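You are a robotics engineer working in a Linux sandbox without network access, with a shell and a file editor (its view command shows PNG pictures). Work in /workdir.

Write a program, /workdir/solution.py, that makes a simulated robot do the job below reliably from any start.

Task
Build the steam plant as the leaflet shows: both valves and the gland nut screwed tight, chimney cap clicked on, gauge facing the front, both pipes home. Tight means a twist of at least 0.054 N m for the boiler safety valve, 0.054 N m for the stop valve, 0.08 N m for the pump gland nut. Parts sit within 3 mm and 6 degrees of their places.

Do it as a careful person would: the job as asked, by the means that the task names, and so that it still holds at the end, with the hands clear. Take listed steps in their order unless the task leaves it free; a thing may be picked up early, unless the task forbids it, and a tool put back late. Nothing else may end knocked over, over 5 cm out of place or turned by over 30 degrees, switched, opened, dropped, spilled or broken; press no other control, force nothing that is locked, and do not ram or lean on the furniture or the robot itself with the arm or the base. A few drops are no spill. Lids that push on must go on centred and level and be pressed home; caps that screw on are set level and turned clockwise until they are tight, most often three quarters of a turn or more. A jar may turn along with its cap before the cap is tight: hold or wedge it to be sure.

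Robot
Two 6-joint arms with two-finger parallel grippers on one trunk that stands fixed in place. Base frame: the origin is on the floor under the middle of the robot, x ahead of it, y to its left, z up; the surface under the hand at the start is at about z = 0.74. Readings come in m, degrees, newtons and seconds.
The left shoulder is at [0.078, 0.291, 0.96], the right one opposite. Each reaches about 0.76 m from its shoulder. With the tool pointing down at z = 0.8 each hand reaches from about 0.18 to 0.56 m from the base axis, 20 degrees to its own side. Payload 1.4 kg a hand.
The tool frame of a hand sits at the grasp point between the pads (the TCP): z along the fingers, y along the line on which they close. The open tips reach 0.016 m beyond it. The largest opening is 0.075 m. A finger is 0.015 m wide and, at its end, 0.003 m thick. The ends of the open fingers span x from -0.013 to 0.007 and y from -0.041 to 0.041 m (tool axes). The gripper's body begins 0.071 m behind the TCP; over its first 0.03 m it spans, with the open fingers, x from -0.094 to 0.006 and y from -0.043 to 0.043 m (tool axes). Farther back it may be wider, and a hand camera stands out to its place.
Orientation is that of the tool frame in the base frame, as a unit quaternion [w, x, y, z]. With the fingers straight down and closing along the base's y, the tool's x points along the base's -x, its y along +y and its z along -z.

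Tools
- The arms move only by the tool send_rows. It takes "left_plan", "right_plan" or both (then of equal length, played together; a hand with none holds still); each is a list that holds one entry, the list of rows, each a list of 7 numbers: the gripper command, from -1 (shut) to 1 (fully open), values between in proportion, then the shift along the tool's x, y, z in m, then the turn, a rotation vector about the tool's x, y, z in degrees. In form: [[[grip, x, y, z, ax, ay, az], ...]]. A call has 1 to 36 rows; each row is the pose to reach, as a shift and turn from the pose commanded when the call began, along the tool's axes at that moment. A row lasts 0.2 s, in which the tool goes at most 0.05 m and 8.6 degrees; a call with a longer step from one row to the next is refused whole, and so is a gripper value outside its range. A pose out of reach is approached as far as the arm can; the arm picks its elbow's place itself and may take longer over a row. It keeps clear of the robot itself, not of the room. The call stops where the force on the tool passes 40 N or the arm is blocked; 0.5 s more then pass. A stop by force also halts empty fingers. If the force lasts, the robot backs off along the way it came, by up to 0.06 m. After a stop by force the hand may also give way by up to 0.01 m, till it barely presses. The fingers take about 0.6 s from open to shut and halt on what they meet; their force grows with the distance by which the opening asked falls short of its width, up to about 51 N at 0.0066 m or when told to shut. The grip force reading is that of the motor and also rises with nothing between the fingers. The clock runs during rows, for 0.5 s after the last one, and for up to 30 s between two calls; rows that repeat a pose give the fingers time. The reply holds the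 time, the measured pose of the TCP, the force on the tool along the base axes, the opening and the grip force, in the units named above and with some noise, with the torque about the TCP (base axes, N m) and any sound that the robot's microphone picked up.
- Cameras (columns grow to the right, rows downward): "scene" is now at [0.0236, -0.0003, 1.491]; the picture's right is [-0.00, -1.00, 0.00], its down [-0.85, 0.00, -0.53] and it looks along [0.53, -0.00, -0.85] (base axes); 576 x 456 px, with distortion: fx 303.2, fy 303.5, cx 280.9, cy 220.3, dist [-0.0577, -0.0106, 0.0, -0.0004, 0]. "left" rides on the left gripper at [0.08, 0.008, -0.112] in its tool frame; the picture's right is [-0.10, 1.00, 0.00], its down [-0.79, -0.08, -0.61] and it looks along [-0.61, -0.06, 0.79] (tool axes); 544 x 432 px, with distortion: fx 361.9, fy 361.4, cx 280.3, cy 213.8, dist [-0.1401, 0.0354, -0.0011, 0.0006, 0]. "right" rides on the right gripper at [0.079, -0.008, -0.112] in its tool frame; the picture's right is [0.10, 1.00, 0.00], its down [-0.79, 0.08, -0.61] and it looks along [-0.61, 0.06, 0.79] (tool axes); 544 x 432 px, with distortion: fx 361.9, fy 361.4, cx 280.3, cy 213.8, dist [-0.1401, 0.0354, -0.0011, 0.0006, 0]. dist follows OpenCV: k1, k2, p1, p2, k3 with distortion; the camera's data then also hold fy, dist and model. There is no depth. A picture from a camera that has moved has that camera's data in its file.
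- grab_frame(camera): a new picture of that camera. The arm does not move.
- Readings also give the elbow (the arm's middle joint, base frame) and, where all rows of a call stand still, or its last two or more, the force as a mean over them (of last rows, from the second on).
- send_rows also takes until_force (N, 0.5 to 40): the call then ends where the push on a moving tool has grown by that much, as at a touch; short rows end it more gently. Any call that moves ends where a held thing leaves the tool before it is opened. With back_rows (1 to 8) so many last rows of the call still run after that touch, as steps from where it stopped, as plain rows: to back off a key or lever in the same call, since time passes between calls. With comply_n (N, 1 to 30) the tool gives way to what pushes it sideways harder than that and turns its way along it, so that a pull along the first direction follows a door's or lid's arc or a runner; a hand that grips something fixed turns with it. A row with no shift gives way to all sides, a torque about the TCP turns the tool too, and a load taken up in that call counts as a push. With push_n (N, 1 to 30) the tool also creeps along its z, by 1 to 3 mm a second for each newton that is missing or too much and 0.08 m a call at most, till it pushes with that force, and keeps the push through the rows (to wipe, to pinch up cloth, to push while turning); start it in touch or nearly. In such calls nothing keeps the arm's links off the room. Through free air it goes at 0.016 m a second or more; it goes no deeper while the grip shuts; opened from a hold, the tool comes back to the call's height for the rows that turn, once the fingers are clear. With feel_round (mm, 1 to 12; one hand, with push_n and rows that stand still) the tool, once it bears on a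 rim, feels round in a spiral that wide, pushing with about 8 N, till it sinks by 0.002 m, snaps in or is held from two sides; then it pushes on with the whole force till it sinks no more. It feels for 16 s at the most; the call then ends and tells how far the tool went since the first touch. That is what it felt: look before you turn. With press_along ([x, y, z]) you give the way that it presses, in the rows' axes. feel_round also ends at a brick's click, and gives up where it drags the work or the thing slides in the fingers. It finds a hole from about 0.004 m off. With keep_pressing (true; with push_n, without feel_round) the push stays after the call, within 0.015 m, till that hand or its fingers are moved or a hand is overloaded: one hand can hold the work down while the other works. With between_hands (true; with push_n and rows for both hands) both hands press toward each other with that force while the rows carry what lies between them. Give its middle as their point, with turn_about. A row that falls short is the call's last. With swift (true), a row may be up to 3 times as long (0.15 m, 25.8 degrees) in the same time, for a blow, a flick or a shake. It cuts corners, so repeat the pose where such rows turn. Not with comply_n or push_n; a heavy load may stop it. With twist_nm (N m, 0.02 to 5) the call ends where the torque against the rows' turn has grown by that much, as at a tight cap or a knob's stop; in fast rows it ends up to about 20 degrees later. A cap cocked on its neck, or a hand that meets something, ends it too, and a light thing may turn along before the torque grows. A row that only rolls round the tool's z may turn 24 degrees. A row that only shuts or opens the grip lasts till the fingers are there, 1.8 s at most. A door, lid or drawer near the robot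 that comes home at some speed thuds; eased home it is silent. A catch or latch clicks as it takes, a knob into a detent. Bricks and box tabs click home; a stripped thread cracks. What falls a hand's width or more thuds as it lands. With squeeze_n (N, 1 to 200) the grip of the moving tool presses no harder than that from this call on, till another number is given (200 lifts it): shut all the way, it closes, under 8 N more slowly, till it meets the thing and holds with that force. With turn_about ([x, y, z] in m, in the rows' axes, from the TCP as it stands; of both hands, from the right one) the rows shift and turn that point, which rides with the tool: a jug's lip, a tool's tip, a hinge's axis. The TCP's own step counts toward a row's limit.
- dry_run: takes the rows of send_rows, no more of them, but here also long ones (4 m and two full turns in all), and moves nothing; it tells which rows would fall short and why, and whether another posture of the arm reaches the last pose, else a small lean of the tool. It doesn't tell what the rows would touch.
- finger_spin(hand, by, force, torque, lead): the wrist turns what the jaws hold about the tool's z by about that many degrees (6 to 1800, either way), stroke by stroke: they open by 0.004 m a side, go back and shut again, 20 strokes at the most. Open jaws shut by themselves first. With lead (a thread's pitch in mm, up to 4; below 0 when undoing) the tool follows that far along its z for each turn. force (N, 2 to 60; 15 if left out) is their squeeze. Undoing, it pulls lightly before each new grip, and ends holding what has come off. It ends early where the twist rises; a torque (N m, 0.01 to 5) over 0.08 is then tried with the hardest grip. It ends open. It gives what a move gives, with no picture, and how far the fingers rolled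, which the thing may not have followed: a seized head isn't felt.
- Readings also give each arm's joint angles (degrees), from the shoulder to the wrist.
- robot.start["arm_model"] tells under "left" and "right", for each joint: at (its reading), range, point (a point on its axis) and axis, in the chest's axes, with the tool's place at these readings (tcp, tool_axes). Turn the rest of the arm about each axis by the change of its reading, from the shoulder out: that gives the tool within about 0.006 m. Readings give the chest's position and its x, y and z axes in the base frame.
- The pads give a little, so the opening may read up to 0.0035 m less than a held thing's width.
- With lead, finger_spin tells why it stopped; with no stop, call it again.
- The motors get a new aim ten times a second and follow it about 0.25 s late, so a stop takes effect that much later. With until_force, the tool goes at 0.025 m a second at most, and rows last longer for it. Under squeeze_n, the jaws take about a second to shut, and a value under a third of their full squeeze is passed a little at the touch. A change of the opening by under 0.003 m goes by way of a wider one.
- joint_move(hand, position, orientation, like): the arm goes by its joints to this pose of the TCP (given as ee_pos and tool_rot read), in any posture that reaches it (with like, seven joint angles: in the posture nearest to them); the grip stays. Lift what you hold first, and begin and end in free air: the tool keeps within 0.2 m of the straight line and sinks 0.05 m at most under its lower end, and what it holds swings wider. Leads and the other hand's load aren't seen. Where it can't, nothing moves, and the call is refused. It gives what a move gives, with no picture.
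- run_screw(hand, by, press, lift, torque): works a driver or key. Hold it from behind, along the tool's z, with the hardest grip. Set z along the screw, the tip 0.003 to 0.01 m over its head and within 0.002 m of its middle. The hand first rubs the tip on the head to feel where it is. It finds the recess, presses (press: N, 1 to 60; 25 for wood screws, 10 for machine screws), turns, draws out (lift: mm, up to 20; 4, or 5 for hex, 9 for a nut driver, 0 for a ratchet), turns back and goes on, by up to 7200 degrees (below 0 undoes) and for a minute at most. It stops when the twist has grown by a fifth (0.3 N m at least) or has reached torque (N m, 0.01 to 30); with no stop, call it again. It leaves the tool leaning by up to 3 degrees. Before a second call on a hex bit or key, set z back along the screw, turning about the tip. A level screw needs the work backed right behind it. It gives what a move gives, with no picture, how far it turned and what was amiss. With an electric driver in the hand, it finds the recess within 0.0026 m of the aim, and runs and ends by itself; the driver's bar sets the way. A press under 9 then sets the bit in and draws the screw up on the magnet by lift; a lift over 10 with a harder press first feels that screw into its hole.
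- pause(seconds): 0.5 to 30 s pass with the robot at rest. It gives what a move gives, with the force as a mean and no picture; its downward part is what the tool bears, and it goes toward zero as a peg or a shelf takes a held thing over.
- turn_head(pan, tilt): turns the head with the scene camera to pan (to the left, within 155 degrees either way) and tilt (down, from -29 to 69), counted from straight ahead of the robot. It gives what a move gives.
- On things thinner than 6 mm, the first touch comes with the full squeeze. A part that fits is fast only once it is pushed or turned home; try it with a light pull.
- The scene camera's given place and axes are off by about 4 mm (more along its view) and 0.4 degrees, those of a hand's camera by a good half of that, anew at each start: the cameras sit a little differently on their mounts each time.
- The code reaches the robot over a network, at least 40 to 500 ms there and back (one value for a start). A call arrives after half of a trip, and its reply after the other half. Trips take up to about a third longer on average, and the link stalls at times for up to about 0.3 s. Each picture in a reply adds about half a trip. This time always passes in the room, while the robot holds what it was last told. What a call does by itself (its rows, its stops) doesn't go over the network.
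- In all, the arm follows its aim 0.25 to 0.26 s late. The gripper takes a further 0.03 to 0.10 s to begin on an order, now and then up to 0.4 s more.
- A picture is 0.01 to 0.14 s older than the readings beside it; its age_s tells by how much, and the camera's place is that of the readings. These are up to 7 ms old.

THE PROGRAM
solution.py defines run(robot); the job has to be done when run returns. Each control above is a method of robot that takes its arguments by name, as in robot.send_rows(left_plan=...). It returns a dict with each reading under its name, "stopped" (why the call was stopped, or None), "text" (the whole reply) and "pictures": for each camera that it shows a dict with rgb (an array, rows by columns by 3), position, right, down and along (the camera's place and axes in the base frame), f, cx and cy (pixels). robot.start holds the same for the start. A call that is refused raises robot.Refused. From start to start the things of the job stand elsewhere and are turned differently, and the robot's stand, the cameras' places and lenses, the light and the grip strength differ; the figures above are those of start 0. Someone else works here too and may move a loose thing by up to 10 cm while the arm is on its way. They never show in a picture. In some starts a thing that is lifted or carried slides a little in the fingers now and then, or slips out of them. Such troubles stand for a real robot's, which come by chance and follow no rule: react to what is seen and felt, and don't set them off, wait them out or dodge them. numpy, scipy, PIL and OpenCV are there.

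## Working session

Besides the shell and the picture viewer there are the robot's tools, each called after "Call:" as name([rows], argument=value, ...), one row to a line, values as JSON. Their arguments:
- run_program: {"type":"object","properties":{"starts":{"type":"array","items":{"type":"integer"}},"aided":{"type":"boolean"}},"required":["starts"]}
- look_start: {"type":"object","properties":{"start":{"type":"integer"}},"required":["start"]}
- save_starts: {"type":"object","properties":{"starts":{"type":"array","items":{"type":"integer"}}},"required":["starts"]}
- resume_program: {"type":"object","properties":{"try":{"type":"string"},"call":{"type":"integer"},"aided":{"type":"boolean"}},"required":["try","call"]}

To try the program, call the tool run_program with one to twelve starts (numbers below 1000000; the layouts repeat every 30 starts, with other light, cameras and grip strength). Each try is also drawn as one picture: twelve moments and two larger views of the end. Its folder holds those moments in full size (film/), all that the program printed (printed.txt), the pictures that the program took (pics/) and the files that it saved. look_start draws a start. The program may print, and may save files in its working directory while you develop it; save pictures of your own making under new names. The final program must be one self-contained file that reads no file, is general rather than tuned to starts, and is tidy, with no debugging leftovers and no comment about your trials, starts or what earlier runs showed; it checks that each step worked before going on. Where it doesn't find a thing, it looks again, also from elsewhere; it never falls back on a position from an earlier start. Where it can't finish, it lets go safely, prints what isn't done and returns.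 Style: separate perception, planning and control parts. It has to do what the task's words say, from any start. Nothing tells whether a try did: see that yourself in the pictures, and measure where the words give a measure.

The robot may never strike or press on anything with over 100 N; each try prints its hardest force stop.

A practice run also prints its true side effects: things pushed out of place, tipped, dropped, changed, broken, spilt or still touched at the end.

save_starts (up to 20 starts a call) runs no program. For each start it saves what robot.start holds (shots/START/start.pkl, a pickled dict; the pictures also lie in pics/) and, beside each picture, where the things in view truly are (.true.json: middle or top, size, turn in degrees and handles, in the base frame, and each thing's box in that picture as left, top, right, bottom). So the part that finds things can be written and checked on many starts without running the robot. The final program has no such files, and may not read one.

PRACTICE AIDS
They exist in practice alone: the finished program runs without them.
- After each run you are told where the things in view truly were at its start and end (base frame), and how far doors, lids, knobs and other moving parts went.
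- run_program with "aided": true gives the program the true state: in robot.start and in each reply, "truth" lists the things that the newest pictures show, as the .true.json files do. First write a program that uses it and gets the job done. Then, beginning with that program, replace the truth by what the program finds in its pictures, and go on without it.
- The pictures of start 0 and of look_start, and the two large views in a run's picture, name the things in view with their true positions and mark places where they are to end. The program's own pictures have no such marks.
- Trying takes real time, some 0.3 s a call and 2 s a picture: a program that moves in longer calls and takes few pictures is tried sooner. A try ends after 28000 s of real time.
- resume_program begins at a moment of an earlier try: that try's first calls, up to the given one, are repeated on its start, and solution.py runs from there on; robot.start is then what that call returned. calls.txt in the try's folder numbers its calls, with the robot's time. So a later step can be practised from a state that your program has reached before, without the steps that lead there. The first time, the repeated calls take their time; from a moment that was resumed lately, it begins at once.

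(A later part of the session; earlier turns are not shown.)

```bash
cd /workdir; cat src/34_route.py; cat dev/offline.py
```

```text
# =============================================================================
# Planning: grasps, and routes from grasp to grasp
# =============================================================================

WIDEST = 75 * MM
JAW_PLAY = 6 * MM
SHALLOWEST = 13
BACK_OFF = 30 * MM
HOVER = 14 * MM
RIM_GAP = 100 * MM
FINGERTIPS = np.array([-1, 0, 16.2]) * MM
SPINS, PITCHES = np.arange(0, 360, 15), np.arange(-180, 180, 10)
ROOM_COST = (np.inf, 3.0, 1.2, 0.4, 0.1, 0.0)
TRANSFER_COST, BARRED_COST, BRUSH_COST = 3.0, 5.0, 6.0
FIRST_STROKE, STEADY_ELBOW = 45 * DEG, 22 * DEG


def open_for(width, play=JAW_PLAY):
    return np.minimum(width + 2 * play, WIDEST)


def levelled(place):
    """A round part's pose, spun about its axis till its y is level."""
    return place @ turn(UP, heading(place[2, :2]))


class Grasps:
    """The tool's poses on a part. Those of one family hold it alike, as it is round."""

    def __init__(self, kind):
        poses, rows, families = [], [], {}
        skin = thinned(kind.shape.skin, 3 * MM)
        for grip in kind.grips:
            frame = pose(basis(grip.axis), np.array(grip.at) * MM)
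            depths = np.linspace(grip.depth, SHALLOWEST, 3 if grip.depth < 9 else 2)
            for spin, pitch, depth in itertools.product(grip.spins or SPINS, PITCHES, depths):
                tool = frame @ pose(tool_rotation(spin * DEG, pitch * DEG)) @ shift(-grip.front * MM, 0, -depth * MM)
                if self.fits(carry(inverse(tool), skin), grip.width * MM):
                    key = (id(grip), pitch, depth, spin * (kind.symmetry != ROUND))
                    poses.append(tool)
                    rows.append((grip.width * MM, grip.cost + 0.2 * (depth - grip.depth),
                                 families.setdefault(key, len(families))))
        self.poses, (self.width, self.cost, self.family) = np.array(poses), np.array(rows).T

    def add_held(self, kind, tool, width):
        """Adds the grasp in which a hand now holds the part, as a family of its own."""
        spins = SPINS * DEG if kind.symmetry == ROUND else [0]
        self.poses = np.vstack([self.poses, [turn(UP, spin) @ tool for spin in spins]])
        self.width, self.cost, self.family = (
            np.r_[column, np.full(len(spins), value)] for column, value in (
                (self.width, width), (self.cost, 3.0), (self.family, self.family.max() + 1)))

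    @staticmethod
    def fits(points, width):
        """Whether the jaws close on the part and nothing else of it is in the gripper's way."""
        x, y, z = points[:, 0] / MM, abs(points[:, 1]) / MM, points[:, 2] / MM
        back = np.interp(z, (-55, -13, 16), (-63, -31, -9))
        outer = open_for(width) / 2 / MM + np.interp(z, (-55, -13, 16), (26, 9, 5))
        finger = (z < 17.5) & (x > back) & (x < 9) & (y > width / 2 / MM + 1.2) & (y < outer)
        return not (finger | (z < -58) & (x < 12)).any()


@dataclass
class Station:
    """A pose where a part may be picked or put; it is entered from lift above."""
    place: np.ndarray
    lift: float = LIFT
    entry: float = 0.0
    cost: float = 0.0
    final: bool = False
    stroke: float = 0.0
    play: float = JAW_PLAY
    prices: np.ndarray = None
    checked: bool = False


@dataclass
class Leg:
    """One transfer: a hand, the tool's poses on the part at either end, and where the part goes."""
    hand: object
    pick: np.ndarray
    put: np.ndarray
    width: float
    origin: Station
    station: Station
    cost: float


def posture_cost(model, angles, tools):
    leeway = model.leeway(angles) / DEG
    cost = (2 * (1 - leeway / 16).clip(0) ** 2 + (angles[..., 4] / (55 * DEG)) ** 2
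            + 0.5 * (angles[..., 5] / (100 * DEG)) ** 2)
    return np.where((leeway > 3) & (stand_gap(model, tools) > STAND_GAP), cost, np.inf)


def crowding(space, model, tools, cloud):
    """What it costs that the gripper comes near things or the floor, and the wrist near tall things."""
    margin, height = space.measure(tools, cloud)
    gap = space.forearm_gap(model, model.solve(tools, exact=False))
    return (np.take(ROOM_COST, np.searchsorted(MARGINS, margin))
            + np.select([height > 0.8 * MM, height > -0.5 * MM], [0, BRUSH_COST], np.inf)
            + np.where(gap > 2 * MM, np.interp(gap / MM, (5, 10, 15, 25), (BRUSH_COST, 2, 0.7, 0)), np.inf))


def plan_nudge(space, hands, places):
    """The hand, and its tool's poses, that best take the shut fingertips through places; or None."""
    rots = [tool_rotation(spin * DEG, pitch * DEG) for spin in SPINS for pitch in range(-30, 31, 10)]
    tools = np.array([[pose(rot, place - rot @ FINGERTIPS) for rot in rots] for place in places])
    costs = np.array([sum(posture_cost(hand.model, hand.model.solve(row), row) / len(places)
                          + crowding(space, hand.model, row, gripper_cloud(hand.model, 0)) for row in tools)
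                      for hand in hands]) + 10 * (1 + tools[0, :, 2, 2])
    hand, best = np.unravel_index(costs.argmin(), costs.shape)
    return (hands[hand], tools[:, best]) if np.isfinite(costs.min()) else None


class Router:
    """Finds the cheapest chain of transfers that takes a part to its seat."""

    def __init__(self, scene, hands, kind, barred=()):
        self.scene, self.hands, self.kind, self.barred = scene, hands, kind, barred
        self.grasps = Grasps(kind)

    def seats(self, scene):
        kind, shy = self.kind, self.kind.shy * MM
        return [Station(scene.seat_of(kind) @ shift(z=shy) @ twin, kind.rim - shy + HOVER, kind.entry * MM,
                        final=True, stroke=FIRST_STROKE * (kind.thread > 0), play=kind.play * MM)
                for twin in kind.twins]

    def stopovers(self, body, space):
        """Where the part could be put down to be gripped anew: free spots of the board, or its holder."""
        kind, scene = self.kind, self.scene
        rests = resting_poses(kind)
        stations, attitudes = [], turned_poses(kind, rests[0], 30 * DEG) * kind.stands
        if (body.world[2, 2] < 0.7 or body.parent and not kind.stands) and len(rests) > 1:
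            lying = [rest for rest in rests if abs(rest[2, 2]) < 0.7] or rests[1:]
            nearest = max(lying, key=lambda rest: rest[2, :3] @ body.world[2, :3])
            attitudes += turned_poses(kind, nearest, 30 * DEG)
        if kind.name in HOLDERS_ON_BOARD and not kind.stands:
            depth = (CUP if kind.name == "ram" else HOLDER).high[2] - 3 * MM
            headings = np.arange(0, 360, 180 if kind.symmetry == 2 else 15 if kind.symmetry else 360)
            stations += [Station(scene.in_holder(kind.name) @ turn(UP, angle * DEG), depth + HOVER,
                                 depth, cost=1.5) for angle in headings]
        if kind.stands and 0.9 < body.world[2, 2] < 0.99:
            axis = body.world[:3, 2]
            leaning = align(axis, unit(axis + 0.5 * UP)) @ body.world[:3, :3]
            leaning = pose(leaning, -UP * (kind.shape.hull @ leaning[2]).min())
            attitudes += [turn(UP, yaw) @ leaning for yaw in np.arange(0, 360, 30) * DEG]
        for spot, cost in self.free_spots(space):
            stations += [Station(shift(*spot) @ attitude, cost=cost + 2 * (attitude[2, 2] < 0.999))
                         for attitude in attitudes]
        return stations

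    def free_spots(self, space):
        reach = np.ptp(self.kind.shape.hull, axis=0)[:2 if self.kind.stands else 3].max() / 2
        grid = np.array(list(itertools.product(np.arange(-34, 35), np.arange(-14, 15), [0.9]))) * 0.01
        spots = carry(self.scene.board.world, grid)
        spots = spots[(self.scene.inset(spots, self.scene.board) > reach + 8 * MM)
                      & (self.scene.inset(spots, self.scene.bedplate) < -reach - 8 * MM)]
        things = np.vstack([carry(body.world, body.shape.skin[::4]) for body in space.things])
        free = cKDTree(things[:, :2]).query(spots[:, :2])[0] - reach
        chosen = []
        while free.max() > 12 * MM and len(chosen) < 14:
            best = np.argmax(free.clip(max=0.045) - 0.1 * spots[:, 0] * (free > 12 * MM) + (free > 12 * MM))
            near_rim = max(RIM_GAP + self.scene.off_table(spots[best]), 0)
            chosen.append((spots[best], 30 * (max(0.04 - free[best], 0) + near_rim)))
            free[np.linalg.norm(spots - spots[best], axis=1) < 0.07] = 0
        return chosen

    def price(self, station):
        """The cost of each grasp at a station for each hand, as far as the arm's reach decides."""
        tools = station.place @ self.grasps.poses
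        lean = np.arccos(-tools[:, 2, 2].clip(-1, 1))
        station.prices = np.full((len(self.hands), len(tools)), np.inf)
        for hand, prices in zip(self.hands, station.prices):
            index = np.flatnonzero((lean < 92 * DEG) & (tools[:, 2, 3] + 0.2 * tools[:, 2, 0] > 0.6))
            prices[index] = self.grasps.cost[index] / 2 + station.cost / 2 + (
                (lean[index] / (50 * DEG)) ** 2 * (1 if station.entry else 0.3))
            for moved in self.sweep(station, tools):
                index = index[np.isfinite(prices[index])]
                angles = hand.model.solve(moved[index], exact=False)
                prices[index] += posture_cost(hand.model, angles, moved[index]) / 3
                if station.stroke:
                    prices[index] += (1 - hand.model.elbow_leeway(angles) / STEADY_ELBOW).clip(0) ** 2
        for hand, tool in self.barred:
            alike = ((tools[:, :3, :3] * tool[:3, :3]).sum((1, 2)) > 2.8) & (
                np.linalg.norm(tools[:, :3, 3] - tool[:3, 3], axis=1) < 25 * MM)
            station.prices[self.hands.index(hand), alike] += BARRED_COST

    @staticmethod
    def sweep(station, tools):
        poses = [tools, tools @ shift(z=-BACK_OFF), shift(z=station.lift) @ tools]
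        if station.stroke:
            poses.append(turn(UP, -station.stroke, station.place[:3, 3]) @ tools)
        return poses

    def check(self, station, space):
        """Adds to a station's prices what the things around it cost."""
        tools = station.place @ self.grasps.poses
        for (hand, prices), width in itertools.product(zip(self.hands, station.prices),
                                                       np.unique(self.grasps.width)):
            cloud = gripper_cloud(hand.model, open_for(width, station.play))
            worst = np.zeros(len(tools))
            for moved in self.sweep(station, tools)[::-1]:
                index = np.flatnonzero(np.isfinite(prices + worst) & (self.grasps.width == width))
                worst[index] = np.maximum(worst[index], crowding(space, hand.model, moved[index], cloud))
            prices += worst
        station.checked = True

    def cheapest(self, stations, direct=True):
        """The cheapest chain from the first station to a seat, as (hand, family, station) steps."""
        order = np.argsort(self.grasps.family, kind="stable")
        starts = np.flatnonzero(np.diff(self.grasps.family[order], prepend=-1))
        prices = np.array([np.minimum.reduceat(station.prices[:, order], starts, axis=1).ravel()
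                           for station in stations])
        value = np.array([0 if station.final else np.inf for station in stations])
        for _ in range(4):
            onward = prices[1:] + value[1:, None] + TRANSFER_COST
            value = np.minimum(value, (prices + onward.min(0)).min(1))
        options = onward if direct else np.where(value[1:, None] > 0, onward, np.inf)
        cost, chain, here = (prices[0] + options.min(0)).min(), [], 0
        while np.isfinite(cost) and not stations[here].final and len(chain) < 4:
            choice = np.argmin(prices[here] + options.min(0))
            here, options = 1 + options[:, choice].argmin(), onward
            chain.append((*divmod(choice, len(starts)), stations[here]))
        return cost, chain

    def origin(self, body, space):
        """The station that a route starts from; a held part has only the grasp that it is in."""
        holder = next((hand for hand in self.hands if hand.load is body), None)
        if holder:
            self.grasps.add_held(self.kind, inverse(body.local), holder.load_width)
            held = np.outer([hand is holder for hand in self.hands], self.grasps.family == self.grasps.family[-1])
            return Station(body.world, prices=np.where(held, 0, np.inf))
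        if self.kind.symmetry == ROUND:
            body.local = levelled(body.local)
        for play in [self.kind.play * MM] if self.scene.near_seat(body) else [JAW_PLAY, 0.6 * JAW_PLAY]:
            station = Station(body.world, self.scene.lift_for(body), cost=2.0 * (play < JAW_PLAY), play=play)
            self.price(station)
            self.check(station, space)
            if station.prices.min() < BRUSH_COST:
                break
        return station

    def leg(self, origin, hand, family, station, cost=0.0):
        pick, put = (np.argmin(end.prices[hand] + np.where(self.grasps.family == family, 0, np.inf))
                     for end in (origin, station))
        return Leg(self.hands[hand], self.grasps.poses[pick], self.grasps.poses[put],
                   self.grasps.width[pick], origin, station, cost)

    def first_leg(self, body, future=None):
        """The first transfer of the cheapest route, or None if there is no route.

        With a future scene, the route leads to a stopover now and to the seat only then."""
        space = Space(self.scene, [body])
        stations = [self.origin(body, space)] + self.seats(future or self.scene)
        if future:
            space = Space(self.scene, [body], future.seated)
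        for station in stations[1:]:
            self.price(station)
            self.check(station, Space(future, [future.parts[body.name]]) if future else space)
        cost, chain = self.cheapest(stations, not future)
        if cost > 2.4 * TRANSFER_COST and not self.scene.is_captive(body):
            for station in self.stopovers(body, space):
                self.price(station)
                stations.append(station)
            cost, chain = self.cheapest(stations, not future)
            while any(not station.checked for _, _, station in chain):
                for _, _, station in chain:
                    if not station.checked:
                        self.check(station, space)
                cost, chain = self.cheapest(stations, not future)
        return self.leg(stations[0], *chain[0], cost) if chain else None

    def way_down(self, body):
        """The transfer that lays a held part on the board just as it is held, or None."""
        space, rot = Space(self.scene, [body]), body.world[:3, :3]
        origin, centred = self.origin(body, space), pose(rot, -rot @ body.shape.middle)
        stations = [Station(self.scene.set_down(body.shape, shift(*spot) @ turn(UP, yaw) @ centred), cost=cost)
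                    for spot, cost in self.free_spots(space) for yaw in np.arange(0, 360, 45) * DEG]
        for station in stations:
            self.price(station)
            station.prices += origin.prices
        while stations and np.isfinite((best := min(stations, key=lambda s: s.prices.min())).prices.min()):
            if best.checked:
                return self.leg(origin, best.prices.min(1).argmin(), self.grasps.family[-1], best)
            self.check(best, space)
        return None
"""rebuild scene and views of a run from its saved pictures alone (needs shots/START/start.pkl)"""
from viz import *
import pickle,glob,json,time
class Off:
    Refused=KeyError
    def __init__(s,run):
        s.start=pickle.load(open(f"/workdir/shots/{run.split('start')[-1]}/start.pkl",'rb'))
        calls=[l.split() for l in open(f'/workdir/runs/{run}/calls.txt')]
        grabs=[int(c[0]) for c in calls if c[-1]=='grab_frame']
        files=sorted((f for f in glob.glob(f'/workdir/runs/{run}/pics/*.png') if '/000_' not in f),key=lambda f:int(f.split('/')[-1].split('_')[0]))
        s.files=dict(zip(grabs,files)); s.rig=Rig(s); s.scene=None
        for h in s.rig.hands: h.find_mount(); h.angles=posture(h,PARK); h.opening=0.
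        s.views={}
        heads=[n for n in grabs if 'scene' in s.files[n]]
        s.scene=Scene.from_overview(s.head(heads[0]))
        s.survey=[s.view(n) for n in grabs if heads[0]<n<=heads[2]]
        s.watcher=Watcher(Pilot(s.rig,s.scene))
    def pic(s,n):
        p=json.load(open(s.files[n][:-3]+'json')); p['rgb']=cv2.imread(s.files[n])[...,::-1].copy(); return p
    def grab_frame(s,camera): return {'pictures':{camera:s.pic(s.n)}}
    def head(s,n):
        for h in s.rig.hands: h.angles=posture(h,PARK)
        p=s.pic(n); v=View(p,camera_pose(p)).loosen(information(5*MM,.5*DEG)); v.screens=[b for h in s.rig.hands for b in h.bodies()]; return v
    def hand(s,n): return s.rig.hands['right' in s.files[n]]
    def view(s,n,opening=None,loose=None):
        if 'scene' in s.files[n]: v=s.head(n); s.scene.register(v)
        else:
            h=s.hand(n); s.n=n; h.correction=np.eye(4)
            if opening is not None: h.opening=opening
            v=h.look()
            if s.scene.register(v) or loose and s.scene.register(v,loose): h.anchor(v)
            if s.scene and not hasattr(s,'watcher'): h.angles=posture(h,PARK)
        s.views[n]=v; return v
    def stock(s):
        s.watcher.survey=lambda: list(s.survey); s.watcher.take_stock()
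def show(pairs,scene,size=330,name='/tmp/v.jpg',cols=5):
    ims=[draw(v,[Outline(v,b,scene.bodies(),spacing=3)],b.middle,b.shape.radius*1.2+.008,size,label=l) for v,b,l in pairs]
    cv2.imwrite(name,sheet(ims,min(cols,len(ims))))
def where(b): return f'{b.name} q {getattr(b,"quality",0):.2f} mid {(b.middle*1e3).round(1)} z {b.world[:3,2].round(2)}'
```

```bash
cd /workdir; wc -l runs/039_start225/calls.txt; ls runs/039_start225; ls runs/039_start225/pics | wc -l; grep -n "grab_frame" runs/039_start225/calls.txt | tail -70 | cut -c1-120; cat src/16_kinds.py
```

```text
423 runs/039_start225/calls.txt
calls.txt
film
film.png
pics
printed.txt
solution.py
202
84:84 144.4 s grab_frame
85:85 144.6 s grab_frame
93:93 159.3 s grab_frame
94:94 159.5 s grab_frame
99:99 164.3 s grab_frame
100:100 164.4 s grab_frame
102:102 168.6 s grab_frame
104:104 170.8 s grab_frame
113:113 188.7 s grab_frame
114:114 189.0 s grab_frame
122:122 205.0 s grab_frame
123:123 205.2 s grab_frame
128:128 209.9 s grab_frame
129:129 210.2 s grab_frame
132:132 214.5 s grab_frame
134:134 216.5 s grab_frame
142:142 228.7 s grab_frame
143:143 228.9 s grab_frame
148:148 237.3 s grab_frame
149:149 237.5 s grab_frame
155:155 250.3 s grab_frame
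183:183 325.5 s grab_frame
195:195 339.3 s grab_frame
196:196 339.6 s grab_frame
201:201 344.1 s grab_frame
202:202 344.3 s grab_frame
204:204 347.5 s grab_frame
206:206 349.3 s grab_frame
215:215 362.5 s grab_frame
216:216 362.7 s grab_frame
222:222 371.9 s grab_frame
223:223 372.1 s grab_frame
229:229 383.8 s grab_frame
263:263 465.7 s grab_frame
284:284 493.2 s grab_frame
285:285 493.5 s grab_frame
290:290 498.4 s grab_frame
291:291 498.6 s grab_frame
294:294 507.5 s grab_frame
297:297 511.9 s grab_frame
307:307 530.1 s grab_frame
308:308 530.3 s grab_frame
315:315 546.7 s grab_frame
317:317 551.7 s grab_frame
319:319 554.0 s grab_frame
325:325 568.4 s grab_frame
327:327 571.4 s grab_frame
336:336 581.3 s grab_frame
337:337 581.5 s grab_frame
340:340 587.6 s grab_frame
341:341 587.7 s grab_frame
348:348 603.7 s grab_frame
350:350 613.2 s grab_frame
352:352 615.9 s grab_frame
360:360 625.1 s grab_frame
361:361 625.3 s grab_frame
368:368 641.6 s grab_frame
370:370 647.0 s grab_frame
372:372 649.7 s grab_frame
378:378 664.2 s grab_frame
380:380 667.4 s grab_frame
388:388 676.8 s grab_frame
389:389 677.0 s grab_frame
396:396 693.9 s grab_frame
398:398 698.9 s grab_frame
401:401 714.2 s grab_frame
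403:403 717.1 s grab_frame
412:412 731.2 s grab_frame
413:413 731.3 s grab_frame
420:420 747.7 s grab_frame

# =============================================================================
# The plant: its parts, where they sit and where they may be gripped
# =============================================================================

ROUND = 0


@dataclass
class Grip:
    """A section that the jaws may close on, across its axis (mm, degrees).

    Its middle lies at front along the tool's x and at depth along its z. A spin of 0 closes
    along the part's y, one of 90 along its x; without spins, any will do."""
    at: tuple
    width: float
    depth: float
    spins: tuple = None
    axis: tuple = (0, 0, 1)
    cost: float = 0.0
    front: float = -2.0


@dataclass
class Kind:
    """A part: it sits on its base at seat, and is engaged over the last entry mm of its way down.

    It is pressed home with so many newtons, or screwed down by thread mm to a twist in N m. In a
    well that many mm deep the jaws let go shy mm above the seat, and open by only play mm."""
    name: str
    shape: Shape
    symmetry: int
    base: str
    seat: tuple
    entry: float
    grips: list
    stands: bool = True
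    press: float = 5.0
    clicks: bool = False
    thread: float = 0.0
    twist: float = 0.0
    well: float = 0.0
    shy: float = 0.0
    play: float = 6.0

    @property
    def seat_pose(self):
        return pose(at=np.array(self.seat) * MM)

    @property
    def rim(self):
        """The height over the seat from which the part is free to move aside."""
        return max(self.entry, self.well) * MM

    @property
    def is_fastener(self):
        return self.clicks or self.thread > 0

    @property
    def twins(self):
        """The turns about its own axis that leave the part looking the same."""
        count = self.symmetry or 1
        return [turn(UP, 2 * np.pi * i / count) for i in range(count)]


ACROSS_X, ACROSS_Y = (90, 270), (0, 180)


def pipe_grips(half_span, top):
    """On the bar; and for a lying pipe across both legs or both unions, or on one of them."""
    grips = [Grip((0, 0, top - 2.9), 5.8, depth, axis=(1, 0, 0), cost=cost) for depth, cost in ((6, 0), (14, 3))]
    for height, width, front in (top - 20, 5.8, -2), (top - 16, 5.8, 2), (13, 11, -2), (13, 11, 2):
        grips.append(Grip((0, 0, height), 2 * half_span + width, 6, ACROSS_X, cost=0.5, front=front))
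        grips += [Grip((x, 0, height), width, 10, ACROSS_X, cost=3.0, front=front) for x in (half_span, -half_span)]
    return grips


KINDS = {kind.name: kind for kind in [
    Kind("burner", burner_shape(), ROUND, "bedplate", (-95.2, 0, 8), 7,
         [Grip((0, 0, 12.5), 33.8, 10), Grip((0, 0, 4.5), 33.8, 10, cost=2.0)]),
    Kind("firebox", firebox_shape(), 2, "bedplate", (-95.2, 0, 8), 7,
         [Grip((0, 0, 30), 56.4, 3)]),
    Kind("boiler", boiler_shape(), 1, "firebox", (0, 0, 45.1), 6.9,
         [Grip((0, 0, 68), 56.2, 2), Grip((0, 0, 46), 56.2, 2)]),
    Kind("safety valve", safety_valve_shape(), ROUND, "boiler", (-19.4, 0, 90.8), 5.6,
         [Grip((0, 0, 23), 15.6, 9), Grip((0, 0, 15), 15.6, 10, cost=3.0, front=1)],
         stands=False, thread=3, twist=0.054),
    Kind("stop valve", stop_valve_shape(), ROUND, "boiler", (19.6, 0, 89.9), 7.2,
         [Grip((0, 0, 25.5), 15.6, 9), Grip((0, 0, 25.5), 15.6, 12, cost=2.0, front=2),
          Grip((0, 0, 6), 13.2, 10, cost=3.0)], thread=3, twist=0.054),
    Kind("gauge", gauge_shape(), 1, "boiler", (0, -36.8, 67.4), 9.7,
         [Grip((0, 0, 39.4), 31, 7, ACROSS_X), Grip((0, 0, 42), 13.5, 7, ACROSS_Y),
          Grip((0, 0, 39.4), 31, 10, axis=(0, 1, 0), cost=1.5), Grip((0, 0, 15), 11.6, 10, cost=2.5)],
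         stands=False),
    Kind("chimney", chimney_shape(), ROUND, "boiler", (0, 0, 87.6), 12.2,
         [Grip((0, 0, 56), 18.2, 6), Grip((0, 0, 25), 18.2, 10, cost=3.0)]),
    Kind("cap", cap_shape(), ROUND, "chimney", (0, 0, 66.9), 7.6,
         [Grip((0, 0, 12), 27.8, 10), Grip((0, 0, 3), 21, 12, cost=3.0)], press=12, clicks=True),
    Kind("tank", tank_shape(), 1, "bedplate", (98.3, 0, 8), 7,
         [Grip((0, 0, 42), 49.6, 3), Grip((-7.4, 0, 42), 64.4, 3, ACROSS_X, cost=0.5)]),
    Kind("pump", pump_shape(), 2, "bedplate", (11.1, 0, 8), 7,
         [Grip((0, 0, 48), 53.4, 3, ACROSS_X), Grip((0, 0, 54), 18.8, 5, ACROSS_Y),
          Grip((20, 0, 52), 13.4, 10, cost=2.5), Grip((-20, 0, 52), 13.4, 10, cost=2.5)]),
    Kind("strainer", strainer_shape(), ROUND, "tank", (0, 0, 4), 12,
         [Grip((0, 0, 37), 18, 11), Grip((0, 0, 37), 18, 12, cost=1.0, front=2), Grip((0, 0, 26), 18, 6)],
         well=54, shy=8, play=1.8),
    Kind("gland nut", nut_shape(), ROUND, "pump", (0, 0, 65.8), 6.6,
         [Grip((0, 0, 12), 23.4, 10)], thread=3, twist=0.08),
    Kind("lid", lid_shape(), ROUND, "tank", (0, 0, 51.3), 6.9,
         [Grip((0, 0, 25), 13.8, 11), Grip((0, 0, 7.9), 50.4, 10, cost=3.0)]),
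    Kind("ram", ram_shape(), ROUND, "pump", (0, 0, 30), 51.6,
         [Grip((0, 0, 76), 22.2, 8), Grip((0, 0, 56), 9.6, 10, cost=1.0)], stands=False),
    Kind("wide pipe", wide_pipe_shape(), 2, "bedplate", (-33.1, 0, 61), 8.7,
         pipe_grips(24.1, 59.7), stands=False),
    Kind("narrow pipe", narrow_pipe_shape(), 2, "bedplate", (48.25, 0, 60.5), 9,
         pipe_grips(17, 47.6), stands=False),
]}
ENCLOSED = ("burner", "strainer")
PINNED_BY = {"firebox": "boiler", "boiler": "wide pipe", "pump": "wide pipe", "tank": "narrow pipe", "gland nut": "ram"}


def resting_poses(kind):
    """The ways the part may rest on a level floor at the origin, upright first."""
    shape = kind.shape
    centre = shape.skin.mean(0)
    hull = ConvexHull(shape.hull - centre)
    normals, heights = hull.equations[:, :3], -hull.equations[:, 3]
    around = np.arange(8) * np.pi / 4
    nudges = unit(np.c_[0.15 * np.cos(around), 0.15 * np.sin(around), np.ones(8)])
    downs = [-UP]
    for down in normals[np.argsort(heights)]:
        if kind.symmetry == ROUND:
            down = np.array([np.hypot(*down[:2]), 0, down[2]])
        if max(carry(twin, down) @ other for other in downs for twin in kind.twins) < 0.93:
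            lifts = (hull.points @ basis(down) @ np.vstack([UP, nudges]).T).max(0)
            if lifts[1:].min() > lifts[0] - 0.06 * MM:
                downs.append(down)
    poses = []
    for down in downs:
        rot = align(down, -UP)
        poses.append(pose(rot, np.r_[-(rot @ shape.middle)[:2], -(shape.hull @ rot[2]).min()]))
    return poses


def turned_poses(kind, rest, step):
    """A resting pose at all headings that differ."""
    order = 1 if abs(rest[2, 2]) < 0.99 else kind.symmetry
    headings = np.arange(0, 2 * np.pi / order - 1e-6, step) if order else [0]
    return [turn(UP, angle) @ rest for angle in headings]
```

```bash
cd /workdir; python3 dev/pic.py 039_start225 294 297 307 308 315 317 319 325 327 336 337 340 341 348 350 352 360 361 368 370; sed -n 285,423p runs/039_start225/calls.txt | awk '{printf "%s %s %s; ", $1,$2,$4}'; cat dev/pic.py
```

```text
285 493.5 grab_frame; 286 494.9 send_rows; 287 495.9 send_rows; 288 497.1 send_rows; 289 498.3 send_rows; 290 498.4 grab_frame; 291 498.6 grab_frame; 292 505.3 send_rows; 293 507.5 send_rows; 294 507.5 grab_frame; 295 510.7 send_rows; 296 511.8 send_rows; 297 511.9 grab_frame; 298 514.9 send_rows; 299 515.8 send_rows; 300 517.0 send_rows; 301 518.0 send_rows; 302 518.9 send_rows; 303 520.1 send_rows; 304 521.3 send_rows; 305 525.2 send_rows; 306 530.1 send_rows; 307 530.1 grab_frame; 308 530.3 grab_frame; 309 535.0 send_rows; 310 536.0 send_rows; 311 537.0 send_rows; 312 538.2 send_rows; 313 539.5 send_rows; 314 546.6 send_rows; 315 546.7 grab_frame; 316 551.6 send_rows; 317 551.7 grab_frame; 318 553.9 send_rows; 319 554.0 grab_frame; 320 556.5 send_rows; 321 557.2 send_rows; 322 558.4 send_rows; 323 559.6 send_rows; 324 568.3 send_rows; 325 568.4 grab_frame; 326 571.4 send_rows; 327 571.4 grab_frame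; 328 574.0 send_rows; 329 575.0 send_rows; 330 576.0 send_rows; 331 577.0 send_rows; 332 578.0 send_rows; 333 578.9 send_rows; 334 580.1 send_rows; 335 581.2 send_rows; 336 581.3 grab_frame; 337 581.5 grab_frame; 338 586.4 send_rows; 339 587.5 send_rows; 340 587.6 grab_frame; 341 587.7 grab_frame; 342 592.3 send_rows; 343 593.2 send_rows; 344 594.2 send_rows; 345 595.4 send_rows; 346 596.6 send_rows; 347 603.6 send_rows; 348 603.7 grab_frame; 349 613.2 send_rows; 350 613.2 grab_frame; 351 615.8 send_rows; 352 615.9 grab_frame; 353 618.5 send_rows; 354 619.5 send_rows; 355 620.5 send_rows; 356 621.5 send_rows; 357 622.6 send_rows; 358 623.9 send_rows; 359 625.0 send_rows; 360 625.1 grab_frame; 361 625.3 grab_frame; 362 630.0 send_rows; 363 631.0 send_rows; 364 632.0 send_rows; 365 633.1 send_rows; 366 634.4 send_rows; 367 641.5 send_rows; 368 641.6 grab_frame; 369 647.0 send_rows; 370 647.0 grab_frame; 371 649.6 send_rows; 372 649.7 grab_frame; 373 652.2 send_rows; 374 653.0 send_rows; 375 654.2 send_rows; 376 655.5 send_rows; 377 664.1 send_rows; 378 664.2 grab_frame; 379 667.3 send_rows; 380 667.4 grab_frame; 381 670.2 send_rows; 382 671.2 send_rows; 383 672.2 send_rows; 384 673.2 send_rows; 385 674.4 send_rows; 386 675.6 send_rows; 387 676.8 send_rows; 388 676.8 grab_frame; 389 677.0 grab_frame; 390 681.6 send_rows; 391 682.6 send_rows; 392 683.9 send_rows; 393 685.1 send_rows; 394 686.4 send_rows; 395 693.9 send_rows; 396 693.9 grab_frame; 397 698.9 send_rows; 398 698.9 grab_frame; 399 708.5 send_rows; 400 714.2 send_rows; 401 714.2 grab_frame; 402 717.0 send_rows; 403 717.1 grab_frame; 404 719.5 send_rows; 405 720.5 send_rows; 406 721.5 send_rows; 407 723.0 send_rows; 408 724.1 send_rows; 409 729.0 send_rows; 410 730.0 send_rows; 411 731.1 send_rows; 412 731.2 grab_frame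; 413 731.3 grab_frame; 414 735.9 send_rows; 415 736.9 send_rows; 416 737.8 send_rows; 417 739.0 send_rows; 418 740.3 send_rows; 419 747.7 send_rows; 420 747.7 grab_frame; 421 753.2 send_rows; 422 754.1 send_rows; 423 756.9 send_rows; import cv2,numpy as np,sys,glob
run=sys.argv[1]
grabs=[int(l.split()[0].strip(':.')) for l in open(f'/workdir/runs/{run}/calls.txt') if 'grab_frame' in l]
files=sorted((f for f in glob.glob(f'/workdir/runs/{run}/pics/*.png') if '/000_' not in f),key=lambda f:int(f.split('/')[-1].split('_')[0]))
m=dict(zip(grabs,files)); a=[]
for n in sys.argv[2:]:
    i=cv2.resize(cv2.imread(m[int(n)]),(544,432)); cv2.putText(i,n+' '+m[int(n)].split('_')[-1][:-4],(5,20),0,.6,(255,0,0),2); a.append(i)
n=min(3,len(a)); a+=[a[0]*0]*(-len(a)%n)
cv2.imwrite('/tmp/v.jpg',np.vstack([np.hstack(a[i:i+n]) for i in range(0,len(a),n)]))
```

View /tmp/v.jpg

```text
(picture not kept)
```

```bash
cd /workdir; cat src/32_space.py; sed -n 1,288p src/26_scene.py | grep -n "def \|^class " ; grep -n "def differ" -A8 src/00_geometry.py
```

```text
# =============================================================================
# Planning: free space and paths
# =============================================================================

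CELL = 1.5 * MM
MAP_LOW, MAP_SIZE = np.array([0.15, -0.75]), np.array([620, 1040])
MARGINS = np.array([0, 1, 2, 4, 8, 14]) * CELL
TRANSIT_MARGIN, CRUISE, LOADED_CRUISE = MARGINS[-1], 0.1, 0.05
FINGERS = {side: finger_shape(side) for side in (1, -1)}
SLIDERS = {side: slider_shape(side) for side in (1, -1)}
PALM, CAMERA = palm_shape(), camera_shape()
LINK_RADII = np.array([70, 70, 70, 55, 58, 58, 58, 65]) * MM
GRIPPER_BALLS = np.array([(-44, 0, -166, 68), (-44, 0, -125, 45), (-70, 30, -78, 36), (-70, -30, -78, 36),
                          (-15, 30, -78, 42), (-15, -30, -78, 42), (-25, 0, -35, 45), (0, 0, -5, 38),
                          (40, 0, -118, 15), (87, 0, -121, 22)]) * MM
FOREARM_BALLS = slice(4, 9)
ARM_GAP, STAND_GAP = 42 * MM, 9 * MM


def thinned(points, step):
    return points[np.unique(np.floor(points / step), axis=0, return_index=True)[1]]


def padded(shape):
    return thinned(shape.skin + 4 * MM * shape.skin_normal, 14 * MM)


FINGER_CLOUD = np.vstack([FINGERS[1].hull, thinned(FINGERS[1].edges[FINGERS[1].edges[:, 2] > -0.01, :3], 2.5 * MM),
                          thinned(FINGERS[1].skin[FINGERS[1].skin[:, 2] > -0.02], 6 * MM),
                          thinned(FINGERS[1].skin[FINGERS[1].skin[:, 2] <= -0.02], 10 * MM)])
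PAD_CLOUD = np.vstack([thinned(FINGER_CLOUD[FINGER_CLOUD[:, 2] > -0.02], 6 * MM),
                       thinned(FINGER_CLOUD[(FINGER_CLOUD[:, 2] <= -0.02) & (FINGER_CLOUD[:, 1] < MM)], 12 * MM)])
PALM_CLOUD, CAMERA_CLOUD, SLIDER_CLOUD = padded(PALM), padded(CAMERA), padded(SLIDERS[1])


def gripper_cloud(model, opening):
    """Points on the gripper and its camera, in the tool frame."""
    half = np.vstack([FINGER_CLOUD, SLIDER_CLOUD[SLIDER_CLOUD[:, 1] > 0]]) + Y_AXIS * opening / 2
    return np.vstack([half, half * [1, -1, 1], PALM_CLOUD, carry(model.mount, CAMERA_CLOUD)])


def swept_fingers(opening, new_opening):
    """Points that the fingers pass as the jaws move, in the tool frame."""
    half = np.vstack([PAD_CLOUD + Y_AXIS * width / 2 for width in np.linspace(opening, new_opening, 6)])
    return np.vstack([half, half * [1, -1, 1]])


def solid_cloud(model, opening):
    """Points on the gripper and between its fingers, in the tool frame."""
    return np.vstack([gripper_cloud(model, opening), swept_fingers(0, opening)])


def gripper_balls(tools):
    return GRIPPER_BALLS[:, :3] @ np.swapaxes(tools[..., :3, :3], -1, -2) + tools[..., None, :3, 3]


def arm_balls(model, angles):
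    """Centres and radii of balls that enclose an arm."""
    tool, places, _ = model.chain(angles)
    links = [places[..., i, :] * (1 - share) + places[..., i + 1, :] * share
             for i in (1, 2) for share in (0.25, 0.5, 0.75, 1)]
    return np.concatenate([np.stack(links, -2), gripper_balls(tool)], -2), np.r_[LINK_RADII, GRIPPER_BALLS[:, 3]]


def stand_gap(model, tools):
    """The least distance between a gripper and the robot's stand: its plate and the arm's column."""
    x, y, z = np.moveaxis(gripper_balls(tools) - model.base[:3, 3], -1, 0)
    plate = np.hypot((x - 0.1).clip(0), (z + 0.098).clip(0))
    column = np.sqrt(x ** 2 + y ** 2 + (z + 0.035).clip(0) ** 2) - 0.085
    return (np.minimum(plate, column) - GRIPPER_BALLS[:, 3]).min(-1)


def arm_gap(model, angles, other_model, other_angles):
    """The least distance between two arms."""
    (ours, our_radii), (theirs, their_radii) = arm_balls(model, angles), arm_balls(other_model, other_angles)
    apart = np.linalg.norm(ours[..., None, :] - theirs, axis=-1)
    return (apart - our_radii[:, None] - their_radii).min((-1, -2))


class Space:
    """Height maps of the things on the table, grown by each of the margins."""

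    def __init__(self, scene, without=(), also=()):
        self.things = [scene.leaflet, *scene.holders, *also]
        self.things += [body for body in scene.parts.values() if body not in without]
        pins = BEDPLATE.skin[BEDPLATE.skin[:, 2] > 8 * MM]
        points = np.vstack([carry(body.world, body.shape.skin) for body in self.things]
                           + [carry(scene.bedplate.world, pins)])
        self.tall = cKDTree(thinned(points[points[:, 2] > BOARD_TOP + 40 * MM], 6 * MM))
        heights = np.zeros(MAP_SIZE, np.float32)
        np.maximum.at(heights.reshape(-1), self.cells(points), points[:, 2])
        self.maps = []
        for step in np.round(np.diff(MARGINS) / CELL).astype(int):
            disc = cv2.getStructuringElement(cv2.MORPH_ELLIPSE, (2 * step + 1,) * 2)
            heights = cv2.dilate(heights, disc) + np.float32(step * CELL)
            self.maps.append(heights.reshape(-1))
        grid = np.stack(np.meshgrid(*map(np.arange, MAP_SIZE // 2), indexing="ij"), -1) * 2 * CELL
        floor = cv2.dilate(np.float32(scene.ground(grid + MAP_LOW + CELL)), np.ones((3, 3)))
        self.floor = np.kron(floor, np.ones((2, 2), np.float32)).reshape(-1)

    @staticmethod
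    def cells(points):
        row, column = (np.int32((points[..., i] - MAP_LOW[i]) / CELL).clip(0, MAP_SIZE[i] - 1) for i in (0, 1))
        return row * MAP_SIZE[1] + column

    def measure(self, poses, cloud):
        """For each pose of a point cloud, the margin it keeps from things and its height over the floor."""
        margins, heights = [np.zeros(0)], [np.zeros(0)]
        for first in range(0, len(poses), 300):
            batch = np.float32(poses[first:first + 300])
            points = np.float32(cloud) @ np.swapaxes(batch[:, :3, :3], 1, 2) + batch[:, None, :3, 3]
            cells, z = self.cells(points).reshape(-1), points[..., 2].reshape(-1)
            level, near = np.full(len(batch), len(self.maps)), np.arange(len(z))
            for i in reversed(range(len(self.maps))):
                near = near[z[near] < self.maps[i][cells[near]]]
                level[near // len(cloud)] = i
            margins.append(MARGINS[level])
            heights.append((z - self.floor[cells]).reshape(len(batch), -1).min(1))
        return np.concatenate(margins), np.concatenate(heights)

    def room(self, poses, cloud):
        return np.minimum(*self.measure(poses, cloud))

    def forearm_gap(self, model, angles):
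        """The least distance between an arm's forearm or wrist and the tall things."""
        centres, radii = arm_balls(model, angles)
        apart = self.tall.query(centres[..., FOREARM_BALLS, :], distance_upper_bound=0.12)[0]
        return (apart - radii[FOREARM_BALLS]).min(-1)


def fine_path(corners, step=1.5 * DEG):
    return np.vstack([corners[0]] + [np.linspace(a, b, int(abs(b - a).max() / step) + 2)[1:]
                                     for a, b in zip(corners, corners[1:])])


def plan_path(space, model, start, goal, clouds, other_model, other_angles, cruise, berth, detours):
    """Joint angles that lead from start to goal clear of things and of the other arm, or None.

    The margins grow with the distance from either end, up to the share berth of the usual ones."""
    ends = np.array([start, goal])
    end_tools = model.tool(ends)
    at_ends = [np.array(space.measure(end_tools, cloud)) - MM for cloud in clouds]
    least_gap = min(ARM_GAP, arm_gap(model, ends, other_model, other_angles).min() - 5 * MM)
    least_stand_gap = min(STAND_GAP, stand_gap(model, end_tools).min() - 3 * MM)
    least_forearm_gap = min(10 * MM, space.forearm_gap(model, ends).min() - 3 * MM)

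    def clear(corners):
        path = fine_path(corners)
        tools = model.tool(path)
        apart = tools[:, None, :3, 3] - end_tools[:, :3, 3]
        away = np.linalg.norm(apart, axis=2) + 0.1 * abs(path[:, None] - ends).max(2) - 0.02
        aside = np.linalg.norm(apart[..., :2], axis=2) - 0.04
        for cloud, (end_room, end_height) in zip(clouds, at_ends):
            room, height = space.measure(tools, cloud)
            least_room = berth * (end_room + 0.2 * away.clip(0)).min(1).clip(max=TRANSIT_MARGIN - MM)
            least_height = np.minimum(end_height, 0.7 * berth * end_height) + 0.6 * berth * aside.clip(0)
            if (room < least_room).any() or (height <= least_height.min(1).clip(max=berth * cruise)).any():
                return False
        return (stand_gap(model, tools).min() > least_stand_gap
                and space.forearm_gap(model, path).min() > least_forearm_gap
                and arm_gap(model, path, other_model, other_angles).min() > least_gap)

    def raised(angles, tool):
        """The arm lifted straight up, or by its shoulder, and drawn in by its elbow."""
        options = [model.solve(shift(z=up) @ tool) for up in (0.03, 0.07, 0.12)]
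        options += [angles + np.array([0, -up - pull, pull, -0.3 * pull, 0, 0]) * DEG
                    for up, pull in ((5, 0), (10, 0), (18, 0), (28, 0), (8, 15), (15, 25), (25, 30))]
        return [via for via in options if model.leeway(via) > DEG and clear([angles, via])] + [angles]

    def allowed(via):
        x, _, z = model.tool(via)[:3, 3]
        return model.leeway(via) > DEG and x > 0.2 and z < 1.15

    def effort(corners):
        """Short ways are best, and low ones, where a load would not fall far."""
        top = model.tool(fine_path(corners, 10 * DEG))[:, 2, 3].max()
        return abs(np.diff(corners, axis=0)[:, :4]).max(1).sum() + 8 * top

    trees = [[[end, via] for via in raised(end, tool)] for end, tool in zip(ends, end_tools)]
    return connect(trees, clear, allowed, effort, detours)


def connect(trees, clear, allowed, effort, detours):
    """Joins two trees of branches by a clear line, growing them at random till there is one."""
    for out, back in sorted(itertools.product(*trees), key=lambda pair: effort(pair[0] + pair[1][::-1])):
        if clear([out[-1], back[-1]]):
            return fine_path(out + back[::-1])
    rng = np.random.default_rng(0)
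    for side in (0, 1) * detours:
        branch = trees[side][rng.integers(len(trees[side]))]
        via = branch[-1] + rng.normal([0, -8, 3, 0, 0, 0], 15) * DEG
        if allowed(via) and clear([branch[-1], via]):
            trees[side].append(branch + [via])
            nearest = min(trees[1 - side], key=lambda other: abs(other[-1] - via)[:4].sum())
            if clear([via, nearest[-1]]):
                return fine_path((branch + [via] + nearest[::-1])[::-1 if side else 1])
    return None
19:def find_bedplate(view):
36:class Scene:
39:    def __init__(self, bedplate_pose):
50:    def from_overview(cls, view):
64:    def find_leaflet(self, view):
79:    def find_table(self, view):
90:    def off_table(self, places):
94:    def table_pixels(self, view):
100:    def mat_tone(self, view):
108:    def ground(self, places, ramp=1e-4):
115:    def in_holder(self, name):
120:    def base_of(self, kind):
123:    def seat_of(self, kind):
126:    def seat_like(self, kind, place):
133:    def near_seat(self, body):
140:    def is_captive(self, body):
146:    def is_askew(self, body):
152:    def is_fast(self, kind):
155:    def is_seated(self, kind):
158:    def is_pinned(self, kind):
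162:    def note(self, body):
169:    def attach(self, kind):
175:    def detach(self, body):
181:    def foreseen(self, kind):
190:    def holder_of(self, shape, place):
197:    def ledges(self):
205:    def rises(self, shape, place):
218:    def is_perched(self, shape, place):
221:    def lift_for(self, body):
228:    def set_down(self, shape, place):
232:    def imbalance(self, shape, place):
243:    def inset(places, body):
249:    def fixtures(self):
252:    def bodies(self, without=()):
255:    def landmarks(self, view):
259:    def register(self, view, loose=None):
281:    def rough_aims(self, view, pairs, reach):
```

```bash
cd /workdir; cat src/28_search.py | sed -n 1,200p
```

```text
# =============================================================================
# Perception: finding the parts
# =============================================================================

VOXEL, LAYER, LAYERS = 4 * MM, 5 * MM, 18
LEAST_QUALITY, SURE_QUALITY, COLOUR_CREDIT = 0.55, 0.75, 0.15
# A mirroring head can pass for the dark bore in the foot, so a foot that faces the cameras must win by this much.
FOOT_PROOF = {"strainer": 0.05}


def shown_share(view, body, others):
    points = carry(body.world, body.shape.skin[::len(body.shape.skin) // 16])
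    return view.sees(points, others).mean() if view.may_show(body) else 0.0


def best_views(views, body, others, count):
    """Views that show the body large and from different sides."""
    sights = np.array([view.world[:3, 3] - body.middle for view in views])
    worth = np.array([shown_share(view, body, others) * view.focal[0] for view in views])
    worth, chosen = worth / np.linalg.norm(sights, axis=1), []
    while len(chosen) < count and worth.max() > 0:
        chosen.append(views[worth.argmax()])
        worth *= np.minimum(angle_between(sights, sights[worth.argmax()]) / (40 * DEG), 1) ** 0.5
        worth[views.index(chosen[-1])] = 0
    return chosen


def neighbours(body, bodies, reach=0.12):
    return [other for other in bodies if other.name != body.name
            and np.linalg.norm(other.middle - body.middle) < reach + other.shape.radius]


def edge_support(outlines):
    outlines = list(outlines)
    return sum(o.support() * len(o) for o in outlines) / (sum(map(len, outlines)) + 10)


def overlap(body, others):
    """The share of a body that lies within other parts."""
    points = carry(body.world, body.shape.skin[::len(body.shape.skin) // 40])
    inside = np.zeros(len(points), bool)
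    for other in others:
        if other.name in KINDS and np.linalg.norm(other.middle - body.middle) < other.shape.radius + body.shape.radius:
            planes = other.shape.planes
            inside |= (carry(inverse(other.world), points) @ planes[:, :3].T + planes[:, 3]).max(1) < -MM
    return inside.mean()


def loosen_on_floor(scene, body, lean, distance=6 * MM, angle=15 * DEG):
    """Rests a body on the ground and frees it to slide, turn and roll; over a step or in a holder it may lean."""
    level = (np.ptp(scene.ground(carry(body.world, body.shape.hull))) < MM
             and not scene.is_perched(body.shape, body.local))
    is_held = scene.holder_of(body.shape, body.local)
    upright = level and body.local[2, 2] > np.cos((2.5 if is_held else 8) * DEG)
    if upright:
        body.local = pose(align(body.local[:3, 2], UP) @ body.local[:3, :3], body.local[:3, 3])
    body.local = scene.set_down(body.shape, body.local)
    axis, lean = body.local[:3, 2], 0.7 * DEG if upright else 6 * DEG if is_held else 2 * DEG if level else lean
    info = information([distance, distance, MM if level else 2 * MM], 1.0)
    info[3:, 3:] = np.linalg.inv(angle ** 2 * (np.outer(UP, UP) + np.outer(axis, axis)) + lean ** 2 * np.eye(3))
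    body.loosen_about(body.local[:3, 3] if is_held else body.middle, info)


def leanings(place):
    """A part's pose in its holder: upright, and leaning to each side."""
    return [place] + [place @ turn(axis, angle * DEG) for axis in (X_AXIS, Y_AXIS) for angle in (13, -13)]


def end_for_end(kind, place):
    """Poses of a lying part with its ends swapped."""
    centre = kind.shape.skin.mean(0)
    if kind.symmetry == ROUND:
        return [turn(UP, np.pi, carry(place, centre)) @ place @ shift(z=step * MM) for step in (0, 4, -4)]
    return [place @ turn(axis, np.pi, centre) @ shift(z=step * MM)
            for axis in (X_AXIS, Y_AXIS)[:2 // kind.symmetry] for step in (0, 4, -4)]


def right_way_round(best, swapped, views):
    """The better of a lying part's fits; if the ends differ only by small things, the one that explains more edges."""
    rival = by_quality(swapped)[0]
    if KINDS[best.name].symmetry != ROUND and abs(rival.quality - best.quality) < 0.07:
        return rival if rival.explained > best.explained else best
    facing = np.mean([unit(rival.middle - view.world[:3, 3]) @ rival.world[:3, 2] for view in views])
    return rival if rival.quality > best.quality + 0.01 + FOOT_PROOF.get(best.name, 0) * facing else best


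class Judge:
    """Fits resting parts to registered views and rates the outcome by edges and colours."""

    def __init__(self, scene, views):
        self.scene, self.views = scene, views
        self.evidence = {view: colour_evidence(view, scene) for view in views}

    def colour_match(self, body, views, others):
        """The mean evidence over what the views show of a body."""
        shape, world = body.shape, body.world
        sample = slice(None, None, len(shape.skin) // 200 + 1)
        normals = shape.skin_normal[sample] @ world[:3, :3].T
        points = carry(world, shape.skin[sample]) + 0.4 * MM * normals
        total, weights = 0.0, 1e-9
        for view in views:
            sight = view.world[:3, 3] - points
            weight = dot(normals, unit(sight)) / np.linalg.norm(sight, axis=1)
            index = np.flatnonzero(weight > 0)
            index = index[view.sees(points[index], others + [body])]
            u, v = np.int32(view.project(points[index]).T + 0.5)
            total += self.evidence[view][v, u, shape.material[sample][index]] @ weight[index]
            weights += weight[index].sum()
        return total / weights / ODDS_SCALE

    def rate(self, body, outlines, others):
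        """Notes how well a body looks, less what speaks against its resting so."""
        scene, shape, place = self.scene, body.shape, body.local
        colours = self.colour_match(body, [outline.view for outline in outlines], others)
        doubt = (0.02 * max(abs(scene.rises(shape, place)).min() / MM - 2, 0)
                 + 0.02 * np.clip(scene.imbalance(shape, place) / MM - 3, 0, 10)
                 + 0.6 * max(overlap(body, others) - 0.25, 0) - 0.04 * np.clip(2 * place[2, 2], -1, 1)
                 + 0.03 * bool(place[2, 2] < 0.999 and scene.holder_of(shape, place)))
        body.quality = edge_support(outlines) + COLOUR_CREDIT * colours - doubt
        body.explained = sum((outline.support() - 0.4) * outline.weight @ outline.weight for outline in outlines)

    def try_pose(self, kind, place, views, others, stages, lean=15 * DEG):
        """Fits a part from a first pose; the body's quality tells how good it looks."""
        body = Body(kind.name, kind.shape, place)
        for spreads in stages:
            loosen_on_floor(self.scene, body, lean)
            outlines, _ = fit([(view, body) for view in views], [body], others, spreads, rounds=3)
        self.rate(body, outlines.values(), others)
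        return body

    def follow(self, body):
        """The part at or near the pose that it was last seen in, rated by the first view."""
        kind, others = KINDS[body.name], neighbours(body, self.scene.bodies())

        def fits(places):
            return by_quality(self.try_pose(kind, place, self.views, others, [(5, 2.5), (1.5, 1, 0.7)], 3 * DEG)
                              for place in places)

        def better(best, places, by):
            rivals = fits(places)
            return rivals[0] if rivals and rivals[0].quality > best.quality + by else best

        best = fits([body.local])[0]
        if kind.name in HOLDERS_ON_BOARD and self.scene.holder_of(kind.shape, best.local):
            best = better(best, leanings(spun_like(self.scene.in_holder(kind.name), best.local)), 0.01)
        best = better(best, self.stepped(kind, best.local, self.views[0]), 0.03)
        if best.quality < 0.8:
            steps = 9 * MM * np.exp(2j * np.pi * np.arange(6) / 6)
            best = better(best, [shift(step.real, step.imag) @ body.local for step in steps]
                          + [turn(UP, yaw * DEG, body.middle) @ body.local for yaw in (20, -20, 40, -40)], 0.06)
        if abs(best.local[2, 2]) < 0.8:
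            swapped = fits(end_for_end(kind, best.local) + end_for_end(kind, body.local))
            best = right_way_round(best, swapped, self.views)
        if kind.symmetry != ROUND and (best.quality < 0.8 or abs(best.local[2, 2]) < 0.8):
            best = better(best, [best.local @ turn(UP, spin * DEG) for spin in (13, -13, 26, -26)], 0.02)
        self.rate(best, [Outline(self.views[0], best, others)], others)
        return best

    def stepped(self, kind, place, view):
        """Poses that look alike in a view, but rest on top of a holder instead of beside it, or the reverse."""
        middle = carry(place, kind.shape.middle)
        sight, sign = view.world[:3, 3] - middle, -1 if self.scene.is_perched(kind.shape, place) else 1
        heights = {holder.shape.high[2] for holder in self.scene.holders if place[2, 2] < 0.8
                   and np.linalg.norm((holder.middle - middle)[:2]) < kind.shape.radius + 10 * MM}
        return [shift(*(sign * share * height * sight / sight[2])) @ place for height in heights for share in (0.6, 1)]

    def variants(self, kind, place):
        """Poses that are easily mistaken for this one: spun, end for end, or leaning off the board."""
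        middle = carry(place, kind.shape.middle)
        spins = np.arange(0, 360 / kind.symmetry, 30) * DEG if kind.symmetry else [0]
        ends = [place] if place[2, 2] > 0.8 else [
            place, turn(UP if place[2, 2] > -0.8 else X_AXIS, np.pi, middle) @ place]
        places = [end @ turn(UP, spin) for end in ends for spin in spins]
        inset = [self.scene.inset(middle + step * MM, self.scene.board) for step in np.eye(3)]
        if abs(inset[2]) < kind.shape.radius and ends[-1][2, 2] > 0.8:
            axis = ends[-1][:3, 2]
            level = turn(unit(cross(axis, UP)), angle_between(axis, UP), middle) @ ends[-1]
            steepest = np.arctan2(18 * MM, np.ptp(kind.shape.hull[:, 1]))
            hinge = cross(unit(np.subtract(inset, inset[2])), UP)
            places += [turn(hinge, share * steepest, middle) @ level for share in (0, 0.5, 0.9)]
        return places

    def best_of(self, kind, places):
        """The best-looking body from first poses at one site, or None if the site is hidden."""
        probe = Body(kind.name, kind.shape, places[0])
        others = neighbours(probe, self.scene.bodies())
        views = best_views(self.views, probe, others, 4)
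        if not views or max(shown_share(view, probe, others) for view in views) < 0.4:
            return None
        rough = lambda starts: by_quality(
            self.try_pose(kind, place, views[:2], others, [(5, 2.5)]) for place in starts)
        firsts = rough(places)
        seconds = by_quality(firsts[1:] + rough(self.variants(kind, firsts[0].local)
                                                + self.stepped(kind, firsts[0].local, views[0])))
        fine = lambda starts: by_quality(
            self.try_pose(kind, place, views, others, [(3, 1.5), (1, 0.7)]) for place in starts)
        best = fine(body.local for body in seconds[:3])[0]
        if abs(best.local[2, 2]) < 0.8 and best.quality > LEAST_QUALITY:
            best = right_way_round(best, fine(end_for_end(kind, best.local)), views)
```

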